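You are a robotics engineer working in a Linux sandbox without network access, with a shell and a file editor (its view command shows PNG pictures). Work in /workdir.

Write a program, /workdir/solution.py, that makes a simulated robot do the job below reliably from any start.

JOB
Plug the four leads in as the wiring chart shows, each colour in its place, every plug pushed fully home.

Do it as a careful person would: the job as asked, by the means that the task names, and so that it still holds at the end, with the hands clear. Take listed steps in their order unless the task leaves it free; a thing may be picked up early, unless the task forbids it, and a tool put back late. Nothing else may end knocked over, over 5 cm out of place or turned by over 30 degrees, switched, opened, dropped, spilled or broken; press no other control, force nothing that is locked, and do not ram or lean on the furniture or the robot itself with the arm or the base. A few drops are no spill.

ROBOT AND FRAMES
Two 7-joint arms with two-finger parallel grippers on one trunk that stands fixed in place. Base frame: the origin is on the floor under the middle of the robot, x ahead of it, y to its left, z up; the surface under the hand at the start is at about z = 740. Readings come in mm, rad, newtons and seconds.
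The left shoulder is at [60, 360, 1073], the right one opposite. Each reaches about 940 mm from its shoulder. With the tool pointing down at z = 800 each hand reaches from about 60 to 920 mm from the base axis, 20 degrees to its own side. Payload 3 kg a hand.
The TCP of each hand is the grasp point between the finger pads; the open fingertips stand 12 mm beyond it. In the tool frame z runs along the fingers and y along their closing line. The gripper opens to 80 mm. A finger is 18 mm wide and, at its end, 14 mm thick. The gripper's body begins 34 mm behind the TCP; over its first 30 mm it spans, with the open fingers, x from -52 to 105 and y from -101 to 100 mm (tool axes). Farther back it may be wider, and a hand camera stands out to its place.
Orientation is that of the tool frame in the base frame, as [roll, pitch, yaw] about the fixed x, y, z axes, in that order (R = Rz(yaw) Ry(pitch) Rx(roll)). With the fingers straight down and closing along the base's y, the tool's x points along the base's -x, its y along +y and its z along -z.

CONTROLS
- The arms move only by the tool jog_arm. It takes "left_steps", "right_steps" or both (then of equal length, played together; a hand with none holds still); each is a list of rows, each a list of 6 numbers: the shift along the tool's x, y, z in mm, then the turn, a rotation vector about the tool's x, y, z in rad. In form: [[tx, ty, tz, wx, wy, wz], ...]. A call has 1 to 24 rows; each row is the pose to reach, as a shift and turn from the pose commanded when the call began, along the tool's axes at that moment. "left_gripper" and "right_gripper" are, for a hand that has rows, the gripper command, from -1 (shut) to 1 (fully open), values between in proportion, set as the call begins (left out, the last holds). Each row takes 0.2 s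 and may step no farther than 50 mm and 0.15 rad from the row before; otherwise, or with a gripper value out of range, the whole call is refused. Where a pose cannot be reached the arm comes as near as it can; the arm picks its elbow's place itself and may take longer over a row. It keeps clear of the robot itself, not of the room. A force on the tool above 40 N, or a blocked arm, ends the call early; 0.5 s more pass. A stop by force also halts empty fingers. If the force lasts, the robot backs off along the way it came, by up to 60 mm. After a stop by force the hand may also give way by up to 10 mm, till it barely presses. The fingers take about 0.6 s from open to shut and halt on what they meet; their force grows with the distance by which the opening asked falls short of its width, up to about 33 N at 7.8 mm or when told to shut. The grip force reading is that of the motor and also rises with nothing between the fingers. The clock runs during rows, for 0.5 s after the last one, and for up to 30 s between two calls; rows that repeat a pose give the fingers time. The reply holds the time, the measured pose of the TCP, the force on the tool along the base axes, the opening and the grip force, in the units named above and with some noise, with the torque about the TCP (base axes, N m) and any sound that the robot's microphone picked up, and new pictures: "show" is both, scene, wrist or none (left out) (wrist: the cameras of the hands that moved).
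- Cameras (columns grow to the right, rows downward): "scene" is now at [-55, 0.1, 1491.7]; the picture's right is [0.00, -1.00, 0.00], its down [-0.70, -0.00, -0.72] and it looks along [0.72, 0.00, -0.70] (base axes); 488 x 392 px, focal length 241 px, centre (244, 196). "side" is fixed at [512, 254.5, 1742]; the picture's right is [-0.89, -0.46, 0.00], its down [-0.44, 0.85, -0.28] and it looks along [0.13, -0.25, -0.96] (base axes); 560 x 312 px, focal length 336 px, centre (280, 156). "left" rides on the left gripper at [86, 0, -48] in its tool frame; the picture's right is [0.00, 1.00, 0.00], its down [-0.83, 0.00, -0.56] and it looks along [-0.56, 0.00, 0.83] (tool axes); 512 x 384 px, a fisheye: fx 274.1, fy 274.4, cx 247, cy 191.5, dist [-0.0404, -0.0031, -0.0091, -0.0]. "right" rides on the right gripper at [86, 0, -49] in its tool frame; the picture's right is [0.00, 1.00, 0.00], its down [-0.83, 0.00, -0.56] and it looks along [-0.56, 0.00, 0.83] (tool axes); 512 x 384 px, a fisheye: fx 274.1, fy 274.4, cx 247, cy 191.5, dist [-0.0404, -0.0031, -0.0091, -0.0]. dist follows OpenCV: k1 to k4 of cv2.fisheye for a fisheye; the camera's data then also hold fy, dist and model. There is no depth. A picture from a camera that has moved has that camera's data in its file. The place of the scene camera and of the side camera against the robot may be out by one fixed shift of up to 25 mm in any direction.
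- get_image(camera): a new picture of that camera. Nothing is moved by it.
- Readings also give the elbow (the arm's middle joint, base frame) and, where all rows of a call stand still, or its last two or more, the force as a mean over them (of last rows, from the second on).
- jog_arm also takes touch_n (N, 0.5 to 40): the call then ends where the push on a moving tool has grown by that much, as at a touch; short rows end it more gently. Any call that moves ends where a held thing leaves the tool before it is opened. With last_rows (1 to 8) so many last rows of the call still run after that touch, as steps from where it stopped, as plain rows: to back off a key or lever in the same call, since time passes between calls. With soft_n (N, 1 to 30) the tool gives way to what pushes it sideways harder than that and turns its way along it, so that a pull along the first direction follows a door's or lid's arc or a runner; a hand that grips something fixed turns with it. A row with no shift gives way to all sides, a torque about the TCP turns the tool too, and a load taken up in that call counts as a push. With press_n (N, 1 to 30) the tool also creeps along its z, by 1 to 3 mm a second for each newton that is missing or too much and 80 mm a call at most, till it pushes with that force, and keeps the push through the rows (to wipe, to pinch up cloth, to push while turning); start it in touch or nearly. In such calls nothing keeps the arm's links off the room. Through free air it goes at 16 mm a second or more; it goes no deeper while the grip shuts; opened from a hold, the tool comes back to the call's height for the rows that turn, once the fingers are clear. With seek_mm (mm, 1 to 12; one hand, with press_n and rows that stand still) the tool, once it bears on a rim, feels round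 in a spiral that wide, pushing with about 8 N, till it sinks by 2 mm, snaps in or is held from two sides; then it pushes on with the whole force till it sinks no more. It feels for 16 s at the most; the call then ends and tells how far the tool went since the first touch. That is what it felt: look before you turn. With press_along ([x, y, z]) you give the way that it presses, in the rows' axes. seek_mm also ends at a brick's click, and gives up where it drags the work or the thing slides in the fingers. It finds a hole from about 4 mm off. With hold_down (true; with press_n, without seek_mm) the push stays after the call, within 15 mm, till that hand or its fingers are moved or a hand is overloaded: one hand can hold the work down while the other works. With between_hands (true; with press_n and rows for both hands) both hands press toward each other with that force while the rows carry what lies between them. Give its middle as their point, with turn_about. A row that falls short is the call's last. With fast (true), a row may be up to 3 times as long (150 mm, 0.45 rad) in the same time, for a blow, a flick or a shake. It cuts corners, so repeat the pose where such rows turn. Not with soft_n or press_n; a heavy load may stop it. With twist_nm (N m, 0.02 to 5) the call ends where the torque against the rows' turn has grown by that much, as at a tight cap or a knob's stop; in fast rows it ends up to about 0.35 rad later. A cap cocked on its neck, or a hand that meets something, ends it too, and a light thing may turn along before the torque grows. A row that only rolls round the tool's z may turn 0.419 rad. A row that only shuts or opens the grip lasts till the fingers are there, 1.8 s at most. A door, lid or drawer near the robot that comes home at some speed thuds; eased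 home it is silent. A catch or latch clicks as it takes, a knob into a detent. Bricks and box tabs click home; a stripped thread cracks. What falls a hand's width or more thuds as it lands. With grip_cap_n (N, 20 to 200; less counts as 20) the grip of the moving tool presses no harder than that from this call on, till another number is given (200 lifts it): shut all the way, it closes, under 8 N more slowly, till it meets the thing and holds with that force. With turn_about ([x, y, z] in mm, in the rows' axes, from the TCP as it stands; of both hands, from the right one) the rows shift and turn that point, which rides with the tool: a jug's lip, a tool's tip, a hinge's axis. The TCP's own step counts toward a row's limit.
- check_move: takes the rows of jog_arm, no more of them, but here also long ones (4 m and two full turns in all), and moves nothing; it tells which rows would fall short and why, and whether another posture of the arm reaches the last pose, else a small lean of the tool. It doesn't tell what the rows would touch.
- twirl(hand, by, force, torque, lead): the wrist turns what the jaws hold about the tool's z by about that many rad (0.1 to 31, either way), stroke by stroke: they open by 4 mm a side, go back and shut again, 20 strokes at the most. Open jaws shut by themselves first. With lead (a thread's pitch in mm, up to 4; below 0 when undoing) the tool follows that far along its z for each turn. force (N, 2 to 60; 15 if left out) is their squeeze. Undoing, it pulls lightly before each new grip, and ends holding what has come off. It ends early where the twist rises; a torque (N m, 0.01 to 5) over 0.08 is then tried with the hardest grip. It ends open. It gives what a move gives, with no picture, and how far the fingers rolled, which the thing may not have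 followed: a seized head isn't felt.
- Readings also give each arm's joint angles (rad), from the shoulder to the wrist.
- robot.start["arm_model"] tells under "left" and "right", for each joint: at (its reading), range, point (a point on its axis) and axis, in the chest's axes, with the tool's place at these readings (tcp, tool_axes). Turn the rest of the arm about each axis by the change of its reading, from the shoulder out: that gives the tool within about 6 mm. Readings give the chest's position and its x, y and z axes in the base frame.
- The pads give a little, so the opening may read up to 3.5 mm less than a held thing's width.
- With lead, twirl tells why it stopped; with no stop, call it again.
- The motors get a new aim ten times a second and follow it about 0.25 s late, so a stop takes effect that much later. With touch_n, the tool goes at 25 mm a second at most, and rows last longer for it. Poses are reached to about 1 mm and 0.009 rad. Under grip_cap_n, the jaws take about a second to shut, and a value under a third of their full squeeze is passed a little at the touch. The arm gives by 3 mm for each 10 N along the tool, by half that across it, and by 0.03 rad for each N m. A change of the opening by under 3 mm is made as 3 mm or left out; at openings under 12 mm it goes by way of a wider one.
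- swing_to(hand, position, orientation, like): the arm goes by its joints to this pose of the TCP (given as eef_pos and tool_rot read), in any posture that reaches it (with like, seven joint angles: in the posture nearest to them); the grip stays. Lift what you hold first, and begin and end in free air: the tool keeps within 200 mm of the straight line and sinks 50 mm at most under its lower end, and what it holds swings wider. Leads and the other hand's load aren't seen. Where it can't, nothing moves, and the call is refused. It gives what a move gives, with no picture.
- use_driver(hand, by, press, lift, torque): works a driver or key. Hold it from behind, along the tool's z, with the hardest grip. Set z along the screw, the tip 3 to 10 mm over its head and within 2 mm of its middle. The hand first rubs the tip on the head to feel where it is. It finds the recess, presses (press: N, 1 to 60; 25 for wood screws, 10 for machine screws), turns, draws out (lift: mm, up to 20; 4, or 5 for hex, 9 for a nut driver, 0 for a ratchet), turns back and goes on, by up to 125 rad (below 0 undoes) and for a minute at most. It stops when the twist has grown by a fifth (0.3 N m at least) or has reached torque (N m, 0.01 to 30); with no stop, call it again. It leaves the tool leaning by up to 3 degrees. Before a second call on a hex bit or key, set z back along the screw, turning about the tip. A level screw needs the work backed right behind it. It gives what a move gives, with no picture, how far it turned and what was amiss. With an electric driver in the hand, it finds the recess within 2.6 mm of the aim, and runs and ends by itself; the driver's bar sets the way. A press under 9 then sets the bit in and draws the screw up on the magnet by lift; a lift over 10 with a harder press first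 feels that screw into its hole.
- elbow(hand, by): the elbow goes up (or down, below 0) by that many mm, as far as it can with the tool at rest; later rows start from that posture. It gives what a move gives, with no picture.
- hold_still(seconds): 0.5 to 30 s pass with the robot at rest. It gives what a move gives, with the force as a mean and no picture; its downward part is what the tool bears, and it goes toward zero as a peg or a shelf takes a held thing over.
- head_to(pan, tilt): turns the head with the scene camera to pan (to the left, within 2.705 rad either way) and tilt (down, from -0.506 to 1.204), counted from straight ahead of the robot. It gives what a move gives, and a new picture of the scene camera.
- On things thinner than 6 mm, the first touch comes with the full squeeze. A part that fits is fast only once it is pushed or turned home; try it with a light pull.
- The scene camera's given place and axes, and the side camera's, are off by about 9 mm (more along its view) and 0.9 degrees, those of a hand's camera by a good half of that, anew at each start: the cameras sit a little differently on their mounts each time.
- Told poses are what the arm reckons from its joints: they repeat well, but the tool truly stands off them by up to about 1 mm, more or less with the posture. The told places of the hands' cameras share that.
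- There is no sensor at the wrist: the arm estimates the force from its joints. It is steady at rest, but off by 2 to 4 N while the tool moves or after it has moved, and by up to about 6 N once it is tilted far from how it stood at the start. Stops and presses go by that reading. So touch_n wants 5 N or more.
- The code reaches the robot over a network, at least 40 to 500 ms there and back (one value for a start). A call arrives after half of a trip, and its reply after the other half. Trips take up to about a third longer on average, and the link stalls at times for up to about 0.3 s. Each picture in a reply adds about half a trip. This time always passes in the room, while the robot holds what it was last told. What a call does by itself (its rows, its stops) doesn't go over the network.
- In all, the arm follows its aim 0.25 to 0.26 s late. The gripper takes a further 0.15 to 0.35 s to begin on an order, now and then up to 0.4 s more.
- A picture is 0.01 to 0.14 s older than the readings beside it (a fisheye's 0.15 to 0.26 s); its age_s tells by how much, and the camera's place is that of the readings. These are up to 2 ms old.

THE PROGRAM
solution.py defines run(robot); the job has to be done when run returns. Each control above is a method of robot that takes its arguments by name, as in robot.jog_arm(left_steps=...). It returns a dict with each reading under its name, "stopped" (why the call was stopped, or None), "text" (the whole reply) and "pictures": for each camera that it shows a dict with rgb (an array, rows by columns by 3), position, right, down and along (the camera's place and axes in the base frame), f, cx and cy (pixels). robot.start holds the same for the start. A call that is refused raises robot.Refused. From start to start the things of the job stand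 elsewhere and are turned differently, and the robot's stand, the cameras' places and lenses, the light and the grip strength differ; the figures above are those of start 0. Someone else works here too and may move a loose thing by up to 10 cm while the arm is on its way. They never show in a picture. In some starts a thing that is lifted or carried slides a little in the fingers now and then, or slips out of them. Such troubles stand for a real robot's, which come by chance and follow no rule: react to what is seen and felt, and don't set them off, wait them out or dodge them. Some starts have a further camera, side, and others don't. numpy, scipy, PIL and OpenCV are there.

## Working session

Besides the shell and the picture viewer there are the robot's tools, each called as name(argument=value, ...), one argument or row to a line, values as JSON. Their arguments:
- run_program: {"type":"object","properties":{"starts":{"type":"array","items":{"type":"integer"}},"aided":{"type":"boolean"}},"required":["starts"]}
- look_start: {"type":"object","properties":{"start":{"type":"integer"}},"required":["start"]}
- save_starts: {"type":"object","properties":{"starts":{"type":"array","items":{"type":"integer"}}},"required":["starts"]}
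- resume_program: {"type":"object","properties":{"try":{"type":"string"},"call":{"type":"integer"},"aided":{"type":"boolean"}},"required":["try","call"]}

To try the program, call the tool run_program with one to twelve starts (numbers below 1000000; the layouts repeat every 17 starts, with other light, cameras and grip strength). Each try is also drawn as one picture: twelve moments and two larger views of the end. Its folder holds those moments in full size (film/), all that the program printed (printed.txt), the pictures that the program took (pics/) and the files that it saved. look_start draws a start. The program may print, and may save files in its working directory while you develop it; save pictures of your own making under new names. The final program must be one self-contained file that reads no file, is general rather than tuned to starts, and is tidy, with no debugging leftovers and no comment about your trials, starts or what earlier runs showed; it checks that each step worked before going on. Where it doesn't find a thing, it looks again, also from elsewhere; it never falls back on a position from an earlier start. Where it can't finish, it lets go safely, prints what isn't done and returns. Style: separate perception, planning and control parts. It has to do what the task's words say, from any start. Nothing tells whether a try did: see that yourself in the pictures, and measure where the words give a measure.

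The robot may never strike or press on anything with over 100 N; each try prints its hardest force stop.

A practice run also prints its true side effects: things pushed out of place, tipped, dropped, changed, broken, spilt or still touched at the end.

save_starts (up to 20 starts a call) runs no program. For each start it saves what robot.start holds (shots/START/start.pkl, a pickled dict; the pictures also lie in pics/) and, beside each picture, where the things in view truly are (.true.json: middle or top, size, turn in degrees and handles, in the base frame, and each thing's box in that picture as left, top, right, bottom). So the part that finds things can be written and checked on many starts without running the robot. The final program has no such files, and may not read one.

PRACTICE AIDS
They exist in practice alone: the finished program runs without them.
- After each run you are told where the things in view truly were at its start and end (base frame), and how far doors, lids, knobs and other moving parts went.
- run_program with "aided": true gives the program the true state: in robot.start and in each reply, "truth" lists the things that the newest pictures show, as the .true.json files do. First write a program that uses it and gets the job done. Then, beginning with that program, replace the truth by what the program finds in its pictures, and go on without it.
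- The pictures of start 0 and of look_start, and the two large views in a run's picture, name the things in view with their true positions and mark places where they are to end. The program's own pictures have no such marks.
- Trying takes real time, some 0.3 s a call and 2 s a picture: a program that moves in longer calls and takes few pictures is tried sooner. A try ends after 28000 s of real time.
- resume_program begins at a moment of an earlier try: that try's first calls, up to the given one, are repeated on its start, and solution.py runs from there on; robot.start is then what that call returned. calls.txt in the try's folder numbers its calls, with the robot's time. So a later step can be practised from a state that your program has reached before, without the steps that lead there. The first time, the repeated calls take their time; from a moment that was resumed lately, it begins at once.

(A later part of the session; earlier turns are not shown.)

```bash
cd /workdir && ls && wc -l parts/*.py solution.py && diff -r parts parts_032 && echo same
```

```text
__pycache__
ab.py
ba0.pkl
ba0.py
build.py
cache_hold.py
dev.py
dev13.py
dg.py
dl.py
drv.py
drvb.py
drvf.py
ed.py
ev_hold.py
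ev_leads.py
ex.py
ex1.py
exb.py
faults.json
hd.py
hold.pkl
land.py
land2.py
leads.pkl
lg.py
lib0.py
marks.pkl
mock.py
mont.py
montage.py
mounts.pkl
mounts_old.pkl
mv.py
mv2.py
o1.txt
o2.txt
p2d_hold_draft.py
parts
parts_021
parts_023
parts_024
parts_026
parts_028
parts_032
pics
rb.py
res.py
runs
shots
shs.py
shw.py
sol.py
solution.py
start0
strips.py
t1.py
t2.py
t_ba.py
t_ba2.py
t_bias.py
t_chart.py
t_chart2.py
t_chart3.py
t_en.py
t_leads.py
t_lean.py
t_lk.py
t_lk2.py
t_lk3.py
t_ly.py
t_marks.py
t_mk.py
t_nr.py
t_p2.py
t_plan.py
t_stand.py
t_stand2.py
t_th.py
t_tip.py
t_tip2.py
t_tr.py
t_tr2.py
t_tr3.py
t_un.py
tb.py
tip.pkl
tr.py
tt.py
un.py
use_drv.sh
v
   223 parts/p1_base.py
    94 parts/p2_see.py
   199 parts/p2b_sockets.py
   114 parts/p2c_leads.py
   130 parts/p2d_hold.py
    74 parts/p2e_chart.py
   271 parts/p3_arm.py
   359 parts/p4_plan.py
   140 parts/p5_rig.py
   142 parts/p6_scout.py
   323 parts/p7_job.py
  2069 solution.py
  4138 total
same
```

```bash
cd /workdir && cat parts/p4_plan.py
```

```text
# ---- Picking a plug up and bringing it to its socket, or to a better place

OPENING = 30.0                      # of the fingers, to take a plug and to let it go
CARRY_Z = TABLE_Z + 365.0           # of the TCP when a whole lead hangs from the hand
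CORD_SPAN = 235.0                   # how far apart the boots of one lead may be taken


@dataclass(frozen=True)
class Grip:
    """A way to take a lying plug: the hand leans toward the pin, or away from it. It may come
    askew, for the closing fingers turn the plug straight, and off the barrel's middle."""
    lean: float = LEAN
    skew: float = 0.0
    camera_ahead: bool = True
    offset: float = 0.0

    @property
    def opening(self):
        return OPENING + 44.0 * abs(self.skew)

    @property
    def thickness(self):
        return 2 * (BARREL_RADIUS if abs(self.offset) < BARREL_HALF else PIN_RADIUS)

    def straight(self):
        return replace(self, skew=0.0)

    def pose(self, plug):
        """The pose at which the fingers touch the table on both sides of the plug. An upright
        hand stays a little higher, so that its body clears the tops of the boxes."""
        height = 12.0 * np.cos(self.lean) + 9.0 * abs(np.sin(self.lean)) if self.lean else 16.0
        place = plug.point(self.offset + GRIP_PLACE * self.lean / LEAN)
        return Pose(at_height(place, max(TABLE_Z + height, plug.middle[2] - 7.0)),
                    tool_axes(yaw_of(plug.axis) + self.skew, self.lean, self.camera_ahead))

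    def hold(self):
        """The plug in the tool frame, once it is gripped."""
        plug = Plug(LYING_Z * UP, level(0.0))
        return plug.in_tool(self.straight().pose(plug))


# The grips that may be used, best first.
PLUGGING_GRIPS = sorted((Grip(lean, skew) for lean in (LEAN, 0.67, 0.57) for skew in (0.0, 0.25, -0.25, 0.5, -0.5)),
                        key=lambda grip: LEAN - grip.lean + 0.4 * abs(grip.skew))
MOVING_GRIPS = [Grip(lean, skew, ahead) for skew in (0.0, 0.4, -0.4) for lean, ahead in
                ((-0.3, False), (0.3, True), (-0.3, True), (0.3, False), (-LEAN, False), (LEAN, True))]
MOVING_GRIPS += [Grip(0.0, skew, ahead, offset) for offset in (0.0, 14.0, -14.0, 34.0, -28.0)
                 for skew in (0.0, 0.4, -0.4) for ahead in (False, True)]


@dataclass
class Plan:
    """What a hand does with one plug; its poses, by name, all lie on the route."""
    colour: str
    plug: Plug
    grip: Grip
    poses: dict
    socket: tuple = None            # None if the plug is only laid elsewhere
    route: Route = None

    @property
    def hand(self):
        return self.route.hand


def nearer_first(point):
    return HANDS if point[1] > 0 else HANDS[::-1]


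def standing_pose(hold, tip, yaw):
    """The pose, leaning toward yaw, at which the held plug stands upright on this point."""
    axes = tool_axes(yaw, np.arctan2(hold.axis[0], hold.axis[2]))
    return Pose(tip - axes @ hold.point(PIN_END), axes)


def picking_poses(plug, grip, lift):
    pose = grip.pose(plug)
    return {"look": pose.shifted(75.0 * UP - 25.0 * pose.axes[:, 2]), "above": pose.shifted(40.0 * UP),
            "grip": pose, "lifted": pose.shifted(lift * UP)}


def raised_pose(plug, grip, row):
    """The whole lead hangs from the hand, with its free end well before the row of sockets."""
    back = max(plug.point(-120.0)[0] - row[0] + 160.0, 0.0)
    return Pose(at_height(plug.point(-40.0) - back * level(0.0), CARRY_Z), grip.pose(plug).axes)


def halfway_pose(start, end, hand):
    """The middle of a turn; a roll of the wrist goes the way round that this arm allows."""
    halfway = start.toward(end, 0.5).shifted(20.0 * UP)
    roll = rotation_vector(start.axes.T @ end.axes)
    if np.linalg.norm(roll) > 2.2 and roll[2] * SIDE[hand] > 0:
        halfway.axes = halfway.axes @ rotation(np.pi * unit(roll))
    return halfway


def seating_poses(place, yaw, hold):
    seat = standing_pose(hold, place - PIN_DEPTH * UP, yaw)
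    return {"hover": seat.shifted((PIN_DEPTH + 8.0) * UP), "seat": seat}


def nearing_poses(place, yaw, start, hand):
    """For a lead's second plug; the camera sees the socket beyond it."""
    near = Pose(place + 60.0 * UP, tool_axes(yaw, LEAN))
    sight = near.shifted(70.0 * UP - 65.0 * level(yaw))
    return {"halfway": halfway_pose(start, sight, hand), "sight": sight,
            "nearer": near.shifted(50.0 * UP - 57.0 * level(yaw)),
            "nearest": near.shifted(30.0 * UP - 49.0 * level(yaw))}


def landing_poses(place, yaw, outward, back):
    """For a lead's first plug: the hanging one is set down on the way in, so that it trails
    behind the hand and stays away from the box."""
    near = Pose(place + 60.0 * UP, tool_axes(yaw, LEAN))
    carried = Pose(at_height(place + back * outward, CARRY_Z - 30.0), near.axes)
    return {"carried": carried, "lowered": carried.shifted(-75.0 * UP),
            "sight": near.shifted(135.0 * outward + 75.0 * UP),
            "nearer": near.shifted(123.0 * outward + 45.0 * UP),
            "nearest": near.shifted(111.0 * outward + 15.0 * UP)}


def laying_poses(laid, grip, lift):
    rest = grip.straight().pose(laid)
    return {"over": rest.shifted(lift * UP), "rest": rest}


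class Planner:
    """Chooses hand, grip and way for what is to be done with a plug."""
    GOOD_COST = 4.0

    def __init__(self, bench, models):
        self.bench, self.models = bench, models
        self.daring = 0.0           # from 0 to 1: how much of the usual gaps may be given up
        self.failures = Counter()   # by (colour, grip, hand); those after the pick also by the grip's lean
        self.laid = []              # the (colour, place) of every plug that has been moved

    def hand_room(self, poses, socket=None, opening=OPENING):
        return hand_room(poses, self.bench.blocks(socket), opening) + 4.0 * self.daring

    def other_cords(self, colour):
        """Points of the other leads on the table, after a few far from it, so that there are always some."""
        return np.vstack([np.zeros((4, 3)), *[points for other, points in self.bench.cords.items() if other != colour]])

    def clutter(self, colour, but):
        """Points of the other leads, and of this lead's plugs but one, on the table."""
        points = [[plug.point(along) for along in range(-27, 50, 3)]
                  for plugs in self.bench.loose.values() for plug in plugs if plug is not but]
        return np.vstack([self.other_cords(colour), *points])

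    def finger_room(self, colour, plug, grip=Grip()):
        """The gap between the clutter and the patch of table that the fingers sweep."""
        half = (9.0, grip.opening / 2 + 14.0, 50.0)
        patch = Block(plug.point(grip.offset - 2.0), half, yaw_of(plug.axis) + grip.skew)
        return np.sort(patch.distance(self.clutter(colour, plug)))[3]

    def can_grip(self, colour, plug, grip, slack=0.0):
        """Whether the fingers and the hand have room for this grip."""
        return (self.finger_room(colour, plug, grip) + 2.0 * slack > 3.0 - 14.0 * self.daring
                and self.hand_room([grip.pose(plug)], None, grip.opening) + slack > 0)

    def box_room(self, points):
        return np.min([block.distance(points) for device in self.bench.devices.values()
                       for block in device.blocks()])

    def on_table(self, point):
        """Whether the point is in the part of the table that lies before the boxes."""
        origins = np.array([device.origin for device in self.bench.devices.values()])
        return (point[0] > self.bench.middle()[0] - 400.0
                and origins[:, 1].min() - 130.0 < point[1] < origins[:, 1].max() + 130.0)

    def within_cord(self, colour, plug):
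        """Whether the plug can be here without pulling at the lead's end that is plugged in."""
        return all(np.linalg.norm(anchor.point(BOOT_END) - plug.point(BOOT_END)) < CORD_SPAN
                   for anchor in self.bench.anchors(colour))

    def routes(self, hand, poses, anchors=(0,), socket=None):
        """This arm's ways through the poses, best first."""
        if self.hand_room(subdivided(poses, 25.0, 0.2), socket) < 0:
            return []
        routes = [route for anchor in anchors
                  for route in self.models[hand].routes(poses, self.bench.blocks(socket), anchor, 10.0 * self.daring)]
        return sorted(routes, key=lambda route: route.cost)

    def routed(self, plan, hand):
        """The plan with this arm's best route, or None. While a whole lead hangs from the hand,
        the arm is free to change its posture."""
        poses = list(plan.poses.values())
        if "carried" in plan.poses:
            split = list(plan.poses).index("carried")
            seconds = self.routes(hand, poses[split:], [len(poses) - split - 1], plan.socket)
            firsts = self.routes(hand, poses[:split], [1]) if seconds else []
            route = self.models[hand].bridged(firsts, seconds, self.bench.blocks())
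        else:
            route = next(iter(self.routes(hand, poses, [1, len(poses) - 1], plan.socket)), None)
        return replace(plan, route=route) if route else None

    def best(self, candidates):
        """Of pairs of a plan and a hand, the first that is good, or else the best."""
        plans = []
        for plan, hand in candidates:
            plan = self.routed(plan, hand)
            if plan is not None:
                plans.append(plan)
                if plan.route.cost < self.GOOD_COST or len(plans) > 4:
                    break
        return min(plans, key=lambda plan: plan.route.cost, default=None)

    def pickings(self, colour, plug, grips, hands):
        """The pairs of a grip and a hand with which the plug can be taken, best first."""
        for grip, hand in itertools.product(grips, hands):
            if (max(self.failures[colour, key, hand] for key in (grip, grip.lean)) < 2
                    and self.can_grip(colour, plug, grip)
                    and self.routes(hand, list(picking_poses(plug, grip, 50.0).values()))):
                yield grip, hand

    def plugging_yaws(self, socket, liked, hold):
        """The ways that the hand may lean at this socket, best first."""
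        seat, rated = self.bench.place(socket) - PIN_DEPTH * UP, []
        for yaw in np.linspace(-0.9, 0.9, 13):
            room = self.hand_room([standing_pose(hold, seat, yaw)], socket)
            if room > 0:
                rated.append((abs(yaw - liked) - 0.05 * min(room, 8.0), yaw))
        return [yaw for _, yaw in sorted(rated)]

    def entering(self, plan, hold, posture, miss):
        """The plan's ending, from this posture on and for the plug as it sits in the fingers; or
        None. The pin is aimed so far beyond the socket."""
        model, liked, rated = self.models[plan.hand], yaw_of(plan.poses["seat"].axes[:, 2]), []
        for yaw in self.plugging_yaws(plan.socket, liked, hold)[:7]:
            poses = seating_poses(self.bench.place(plan.socket) + miss * level(yaw), yaw, hold)
            way = [model.pose_at(posture), *poses.values()]
            rated += [(route.cost + 6.0 * abs(yaw - liked), replace(plan, poses=poses, route=route))
                      for route in model.routes(way, self.bench.blocks(plan.socket), slack=20.0, like=posture)]
        return min(rated, key=lambda pair: pair[0], default=(0.0, None))[1]

    def trails(self, colour, socket):
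        """Directions out from the socket along which the lead's other plug may be drawn, best first."""
        place, cords = at_height(self.bench.place(socket), LYING_Z), self.other_cords(colour)

        def worth(outward):
            rooms = [min(flat_distance(cords, place + way * outward).min(), 40.0) for way in (100, 130, 160, 200)]
            return 0.5 * np.mean(rooms) + self.box_room(place + 110.0 * outward)

        return sorted((level(np.pi + swerve) for swerve in (0.0, 0.25, -0.25, 0.5, -0.5)), key=worth, reverse=True)

    def hands_for(self, colour, plug):
        """The hands that may stand this plug upright. The half roll of the wrist swings a hanging
        lead to the hand's inner side; unless its cord curls that way, it ends toward the boxes."""
        if self.bench.anchors(colour) or self.daring > 0.5:
            return nearer_first(plug.middle)
        curl = ((self.bench.cords[colour] - plug.middle) @ Grip().pose(plug).axes[:, 1]).sum()
        return ("right",) if curl > 0 else ("left",)

    def plugging(self, colour, plug, socket, hands):
        """A plan that puts this plug into this socket, or None."""
        place, first = self.bench.place(socket), not self.bench.anchors(colour)

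        def candidates(grip, hand):
            start = picking_poses(plug, grip, 100.0)
            liked = -SIDE[hand] * (0.6 if first else 0.15)
            for yaw in self.plugging_yaws(socket, liked, grip.hold())[:7:1 if first else 2]:
                ending = seating_poses(place, yaw, grip.hold())
                if not self.routes(hand, list(ending.values()), socket=socket):
                    continue
                if first:
                    raised = raised_pose(plug, grip, self.bench.middle())
                    ways = [{"raised": raised} | landing_poses(place, yaw, outward, back)
                            for outward in self.trails(colour, socket)[:2] for back in (270.0, 220.0)]
                else:
                    ways = [nearing_poses(place, yaw, start["lifted"], hand)]
                for way in ways:
                    yield Plan(colour, plug, grip, start | way | ending, socket), hand

        pickings = itertools.islice(self.pickings(colour, plug, PLUGGING_GRIPS, hands), 8)
        return self.best(pair for picking in pickings for pair in candidates(*picking))

    def resting_places(self, colour, plug):
        """Plugs laid on free table, from where they are likely to be plugged in well."""
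        bench, anchors = self.bench, self.bench.anchors(colour)
        clutter = self.clutter(colour, plug)
        middle = np.mean([bench.place(end) for end in bench.open_ends(colour)], 0)
        rated = []
        for back, left in itertools.product(range(120, 301, 20), range(-210, 211, 30)):
            spot = at_height(middle + [-back, left, 0.0], LYING_Z)
            outward = yaw_of(spot - anchors[0].middle) if anchors else 0.0
            for swerve in (-0.8, -0.4, 0.0, 0.4, 0.8):
                laid = Plug(spot, level(outward + swerve))
                box_room = self.box_room(spot)
                if not (self.on_table(laid.point(-150.0)) and self.within_cord(colour, laid)
                        and box_room > (140.0 if anchors else 90.0)):
                    continue
                span = min(model.span(Grip().pose(laid)) for model in self.models.values())
                room = min(flat_distance(clutter, laid.point(along)).min() for along in (-60.0, -15.0, 15.0, 40.0))
                worth = (min(room, 50.0) - 0.1 * abs(spot[1] - 0.7 * middle[1]) - 20.0 * abs(swerve)
                         + (0.5 if anchors else -0.05) * box_room - 500.0 * max(span - 0.9, 0.0)
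                         - 25.0 * sum(own == colour and flat_distance(place, spot) < 60.0 for own, place in self.laid))
                if room > 12.0:
                    rated.append((worth, laid))
        return [laid for _, laid in sorted(rated, key=lambda pair: -pair[0])]

    def moving(self, colour, plug):
        """A plan that lays this plug where a plan for plugging it in exists, or None."""
        ends, anchored = self.bench.open_ends(colour), bool(self.bench.anchors(colour))
        grips = list(itertools.islice(self.pickings(colour, plug, MOVING_GRIPS, nearer_first(plug.middle)), 5))
        for laid in self.resting_places(colour, plug)[:45:3] if grips else []:

            def candidates():
                for grip, hand in grips:
                    poses = picking_poses(plug, grip, 30.0)
                    if not anchored:
                        over = Pose(at_height(laid.point(-120.0), CARRY_Z), grip.straight().pose(laid).axes)
                        poses |= {"raised": raised_pose(plug, grip, self.bench.middle()),
                                  "carried": over, "lowered": over.shifted(-60.0 * UP)}
                    yield Plan(colour, plug, grip, poses | laying_poses(laid, grip, 30.0)), hand

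            plan = self.best(candidates())
            if plan is not None and any(self.plugging(colour, laid, end, self.hands_for(colour, plug)) for end in ends):
                return plan
        return None

    def reseating(self, socket):
        """A plan that grips the plug which stands in this socket, to push it home; or None."""
        place, hold = self.bench.place(socket), Grip().hold()
        plug = Plug(self.bench.seated(socket).point(-self.bench.proud[socket]), -UP)

        def candidates():
            for yaw, hand in itertools.product(self.plugging_yaws(socket, 0.0, hold), HANDS):
                grip = standing_pose(hold, plug.point(PIN_END), yaw)
                poses = {"look": grip.shifted(-70.0 * grip.axes[:, 2]), "grip": grip,
                         "seat": seating_poses(place, yaw, hold)["seat"]}
                yield Plan(self.bench.colour_of(socket), plug, Grip(), poses, socket), hand

        self.daring = 0.5
        return self.best(candidates())

    def order(self):
        """The unfinished leads: first those begun, then those with a clear table before their sockets."""
        def urgency(colour):
            front = np.mean([self.bench.place(end) for end in self.bench.wiring[colour]], 0) - 140.0 * level(0.0)
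            return len(self.bench.open_ends(colour)), (flat_distance(self.other_cords(colour), front) < 130.0).sum()
        return sorted(self.bench.unfinished(), key=urgency)

    def next_step(self, colour, daring):
        """The best thing to do next with a plug of this lead that has room for the fingers."""
        self.daring = daring
        plugs = sorted(self.bench.loose.get(colour, []), key=lambda plug: -self.finger_room(colour, plug))
        plans = []
        for socket, plug in itertools.product(self.bench.open_ends(colour), plugs):
            plans.append(self.plugging(colour, plug, socket, self.hands_for(colour, plug)))
            if plans[-1] is not None and plans[-1].route.cost < self.GOOD_COST:
                break
        plans = [plan for plan in plans if plan is not None and plan.route.cost < 3 * self.GOOD_COST]
        best = min(plans, key=lambda plan: plan.route.cost, default=None)
        may_trail = self.bench.anchors(colour) and all(own != colour for own, _ in self.laid)
        if best is None or may_trail and best.route.cost > self.GOOD_COST:
            return next(filter(None, (self.moving(colour, plug) for plug in plugs)), best)
        return best
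```

```bash
cd /workdir && cat parts/p7_job.py
```

```text
class Handler:
    """Carries out one plan: takes the plug up and plugs it in, or lays it elsewhere."""
    PUSH = 25.0                     # N
    # Shifts of the hand for looking at a plug: toward the camera's side, sideways, up.
    PEEKS = ((0, 0, 0), (-35, 55, 35), (45, 0, 60), (-35, -55, 35), (-70, 0, 90))

    def __init__(self, rig, scout, planner, plan):
        self.rig, self.scout, self.planner, self.bench = rig, scout, planner, planner.bench
        self.plan, self.hand, self.colour = plan, plan.hand, plan.colour
        self.hold = plan.grip.hold()
        self.snaps = rig.snaps

    def run(self):
        """Each stage counts as a failure until the whole plan has worked."""
        failures, grip = self.planner.failures, self.plan.grip
        failures[self.colour, grip, self.hand] += 1
        pose = self.aim()
        failures[self.colour, grip, self.hand] += 1
        try:
            self.pick(pose)
            failures[self.colour, grip.lean, self.hand] += 1
            self.carry()
            if self.plan.socket:
                self.plug_in()
            else:
                self.set_down(self.plan.poses["rest"])
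                self.planner.laid.append((self.colour, self.plan.poses["rest"].position))
        except Setback:
            self.put_back()
            raise
        failures.clear()

    def holds_plug(self, askew=False):
        return self.plan.grip.thickness - 3.0 < self.rig.width(self.hand) < 2 * BARREL_RADIUS + (8.0 if askew else 1.5)

    def check_hold(self, askew=False):
        if not self.holds_plug(askew):
            raise Setback(f"the {self.colour} plug has slipped from the fingers")

    def socket_shift(self):
        """How far the socket has been found to lie from where it was planned."""
        planned = self.plan.grip.hold().in_base(self.plan.poses["seat"]).middle
        return at_height(self.bench.place(self.plan.socket) - planned, 0.0)

    def sightings(self):
        """Looks at the plug from around the route's beginning, where the hand's shadow may hide
        it, until it has been seen twice. Gives pairs of the plug and the eye."""
        look, known, seen = self.plan.poses["look"], self.plan.plug, []
        for shift in self.PEEKS:
            pose = look.shifted(rotation(yaw_of(look.axes[:, 0]) * UP) @ shift)
            if len(seen) < 2 and self.planner.routes(self.hand, [look, pose]):
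                if any(shift):
                    self.rig.line(self.hand, pose, step=30.0)
                view, old = self.rig.look(self.hand), self.bench.loose[self.colour]
                note_devices(self.bench, view, known.middle, 0.0)
                self.scout.note(view)
                seen += [(plug, view.position) for plug in self.bench.loose[self.colour]
                         if not any(plug is other for other in old) and plug.is_like(known)][:1]
        return seen

    def aim(self):
        """Brings the open hand over the plug, and gives the pose at which to grip it."""
        plan, loose = self.plan, self.bench.loose
        self.scout.begin(plan.route)
        self.rig.grip(self.hand, 80.0)
        seen = self.sightings()
        plug = placed_in_height(seen) if seen else None
        loose[self.colour] = [other for other in loose[self.colour] if not other.is_like(plan.plug)]
        if plug is None:
            raise Setback(f"the {self.colour} plug is not where it was")
        loose[self.colour].append(plug)
        if plan.socket and np.linalg.norm(self.socket_shift()) > 15.0:
            raise Setback(f"{plan.socket[0]} has been moved")
        if not self.planner.can_grip(self.colour, plug, plan.grip, slack=2.0):
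            raise Setback(f"the {self.colour} plug lies otherwise than was thought")
        pose = plan.grip.pose(plug)
        self.rig.jog(self.hand, plan.poses["look"], step=30.0)
        self.rig.grip(self.hand, plan.grip.opening)
        self.rig.jog(self.hand, pose.shifted(40.0 * UP))
        return pose

    def pick(self, pose):
        rig, hand = self.rig, self.hand
        self.touch_down(pose)
        rig.grip(hand, 0.0)
        self.bench.loose[self.colour] = []
        if not self.holds_plug(askew=True):
            raise Setback(f"the fingers missed the {self.colour} plug")
        if self.holds_plug() and self.plan.socket and not self.bench.anchors(self.colour):
            gauge_camera(rig.look(hand), self.colour, self.hold)
        rig.jog(hand, self.plan.poses["lifted"])

    def touch_down(self, pose):
        """Lowers the hand to this pose, or until the fingers touch the table."""
        self.rig.jog(self.hand, pose.shifted(20.0 * UP))
        self.rig.line(self.hand, pose.shifted(-2.0 * UP), step=2.0, touch_n=6.0)

    def carry(self):
        for name, pose in self.plan.poses.items():
            if name in ("raised", "carried", "lowered", "sight", "over"):
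                self.bench.cords[self.colour] = at_height(pose.position, LYING_Z)[None]
                self.rig.follow(self.plan.route, pose)
                if name == "carried":
                    self.rig.wait(1.5)          # for the hanging end to swing less
                self.check_hold(askew=True)

    def set_down(self, pose):
        self.touch_down(pose)
        self.rig.grip(self.hand, OPENING)
        self.rig.jog(self.hand, pose.shifted(50.0 * UP))
        self.bench.cords[self.colour] = at_height(pose.position, LYING_Z)[None]

    def put_back(self):
        """After a setback: lays what is still held where it came from, and withdraws."""
        if 2.0 < self.rig.width(self.hand) < OPENING - 5.0:
            with suppress(Setback):
                self.rig.follow(self.plan.route.reversed(), self.plan.poses["above"])
                self.set_down(self.plan.poses["grip"])
                return
        self.let_go()

    def let_go(self):
        self.rig.grip(self.hand, OPENING)
        here = self.rig.pose(self.hand)
        self.rig.line(self.hand, here.shifted(-70.0 * here.axes[:, 2]))

    def look_at_socket(self, views, trust):
        """Adds a picture of the held plug. Tells whether it shows the socket's box."""
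        self.check_hold()
        views.append(self.rig.look(self.hand))
        seen = note_devices(self.bench, views[-1], self.bench.place(self.plan.socket), trust)
        return any(name == self.plan.socket[0] for name, _ in seen)

    def sight(self):
        """Finds where the socket is and how the plug sits in the fingers."""
        poses, views = self.plan.poses, []
        for shift in ((0, 0, 0), (-20, 35, 15), (-20, -35, 15), (-40, 0, 50)):
            self.rig.jog(self.hand, poses["sight"].shifted(self.socket_shift() + shift))
            if self.look_at_socket(views, 0.4):
                break
        else:
            raise Unseen(self.plan.socket[0])
        if np.linalg.norm(self.socket_shift()) > 25.0:
            raise Setback(f"{self.plan.socket[0]} has been moved")
        for name in ("nearer", "nearest"):
            self.rig.follow(self.plan.route, poses[name])
            self.look_at_socket(views, 0.25)
        hold = held_plug(views[-3:], self.colour, self.plan.grip.hold())
        if hold is None or hold.axis @ self.hold.axis < np.cos(0.3):
            raise Setback(f"the {self.colour} plug does not sit well in the fingers")
        self.hold = hold

    def depth(self):
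        """How far the tip of the held plug is below the top of the boxes."""
        return DECK_Z - self.hold.in_base(self.rig.pose(self.hand)).point(PIN_END)[2]

    def enter(self, miss):
        """Brings the tip of the pin into the socket, aiming so far beyond it. Tells if it is in."""
        rig, hand, socket = self.rig, self.hand, self.plan.socket
        ending = self.planner.entering(self.plan, self.hold, rig.posture(hand), miss)
        if ending is None:
            self.planner.daring = 1.0
            ending = self.planner.entering(self.plan, self.hold, rig.posture(hand), miss)
        if ending is None:
            raise Setback(f"the hand has no room at {' '.join(socket)}")
        rig.follow(ending.route, ending.poses["hover"])
        self.check_hold()
        rig.line(hand, ending.poses["hover"].shifted(-20.0 * UP), step=2.0, touch_n=10.0)
        if self.depth() < 6.0 and not rig.press(hand, np.zeros((1, 6)), 12.0, self.hold.axis, seek_mm=7.0)["stopped"]:
            return False
        return self.depth() > 6.0

    def rock(self, angle, count, force):
        """Pushes the plug in its socket while tilting it to and fro."""
        rows = np.outer(angle * np.sin(np.linspace(0.0, 2 * np.pi, count + 1)[1:]), np.eye(6)[4])
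        pivot = self.hold.point(PIN_END - self.depth() / 2)
        self.rig.press(self.hand, rows, force, self.hold.axis, turn_about=pivot.tolist())

    def push(self):
        seat = self.rig.pose(self.hand).shifted((self.depth() - PIN_DEPTH - 9.0) * UP)
        self.rig.line(self.hand, seat, step=2.0, touch_n=self.PUSH + 3.0)

    def push_home(self):
        """Pushes, frees the plug if it binds, and ends with a steady push. Tells whether it was
        heard to snap in."""
        self.push()
        for angle in (0.0, 0.08, 0.0, 0.12):
            if self.snapped() or self.depth() > PIN_DEPTH + 3.0:
                break
            if angle:
                self.rock(angle, 24, self.PUSH)
            else:
                self.rig.press(self.hand, np.zeros((1, 6)), self.PUSH, self.hold.axis, seek_mm=3.0)
        if self.snapped():
            self.rock(0.02, 20 if self.rig.reading["stopped"] else 10, self.PUSH - 4.0)
        return self.snapped()

    def snapped(self):
        return self.rig.snaps > self.snaps

    def lift_out(self):
        """Draws the plug out of its socket. Tells whether it came without a pull."""
        free = self.rig.pose(self.hand).shifted((self.depth() + 12.0) * UP)
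        self.rig.line(self.hand, self.rig.pose(self.hand))
        return not self.rig.line(self.hand, free, step=3.0, touch_n=6.0)["stopped"]

    def plug_in(self):
        socket = self.plan.socket
        for miss in (0.0, -4.0, 4.0):
            self.sight()
            if self.enter(miss) and self.push_home() or not self.lift_out():
                break
        else:
            raise Setback(f"the {self.colour} plug does not go into {' '.join(socket)}")
        if not self.snapped():
            self.push()
            self.bench.proud[socket] = max(PIN_DEPTH - self.depth(), 0.0)
        self.bench.plugged.add(socket)
        self.bench.cords[self.colour] = np.zeros((0, 3))
        self.leave()

    def leave(self):
        """Lets go of the plug in its socket, and looks whether it stands there and is home."""
        self.let_go()
        height = standing_height(self.rig.look(self.hand), self.colour, self.bench.place(self.plan.socket))
        if height is None or height > PROUD:
            self.scout.inspect(self.colour)

    def reseat(self):
        """Takes a new grip on the plug that stands in the socket, and pushes it again."""
        self.scout.begin(self.plan.route)
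        self.rig.grip(self.hand, OPENING)
        try:
            self.rig.jog(self.hand, self.plan.poses["grip"], step=8.0)
            self.rig.grip(self.hand, 0.0)
            if self.holds_plug():
                self.push()
                self.rock(0.04, 16, self.PUSH)
        finally:
            self.leave()


class Job:
    """Goes on with the best step that is open, until all plugs are in and have been looked over."""
    MOST_STEPS = 45

    def __init__(self, robot):
        self.rig = Rig(robot)
        self.bench = Bench()
        self.scout = Scout(self.rig, self.bench)
        self.planner = Planner(self.bench, self.rig.models)
        self.steps = 0
        self.missing = set()        # the colours that have been looked for in vain

    def handler(self, plan):
        return Handler(self.rig, self.scout, self.planner, plan)

    def choose(self):
        for daring, colour in itertools.product((0.0, 0.5, 1.0), self.planner.order()):
            if not self.bench.loose[colour] and colour not in self.missing and not self.scout.search(colour):
                self.missing.add(colour)
            plan = self.planner.next_step(colour, daring)
            if plan is not None:
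                return plan
        return None

    def step(self):
        if self.bench.proud:
            socket = next(iter(self.bench.proud))
            plan = self.planner.reseating(socket)
            del self.bench.proud[socket]
            if plan is not None:
                self.handler(plan).reseat()
        elif (plan := self.choose()) is not None:
            self.handler(plan).run()
        else:
            self.steps += 10
            self.planner.failures.clear()
            self.missing.clear()
            for colour in self.bench.unfinished():
                self.bench.loose[colour] = []
            raise Setback("no plug can be taken")

    def work(self):
        while (self.bench.unfinished() or self.bench.proud) and self.steps < self.MOST_STEPS:
            self.steps += 1
            try:
                self.step()
            except Setback as setback:
                print(f"Setback: {setback}")
                if isinstance(setback, Unseen):
                    self.scout.locate(setback.name)

    def faults(self):
        bench = self.bench
        if not bench.wiring:
            return ["no lead is plugged in"]
        empty = [(colour, socket) for colour in bench.wiring for socket in bench.open_ends(colour)]
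        return ([f"no {colour} plug is in {' '.join(socket)}" for colour, socket in empty]
                + [f"the plug in {' '.join(socket)} is not fully home" for socket in bench.proud])

    def run(self):
        try:
            self.scout.survey()
            for _ in range(3):
                self.work()
                for colour in self.bench.wiring:
                    self.scout.inspect(colour)
                if not self.faults():
                    break
        except Setback as setback:
            print(f"Setback: {setback}")
        for hand in HANDS:
            with suppress(Setback):
                self.scout.park(hand)
        faults = self.faults()
        print("Not done: " + "; ".join(faults) if faults else "All leads are plugged in as the chart shows.")


def run(robot):
    Job(robot).run()
```

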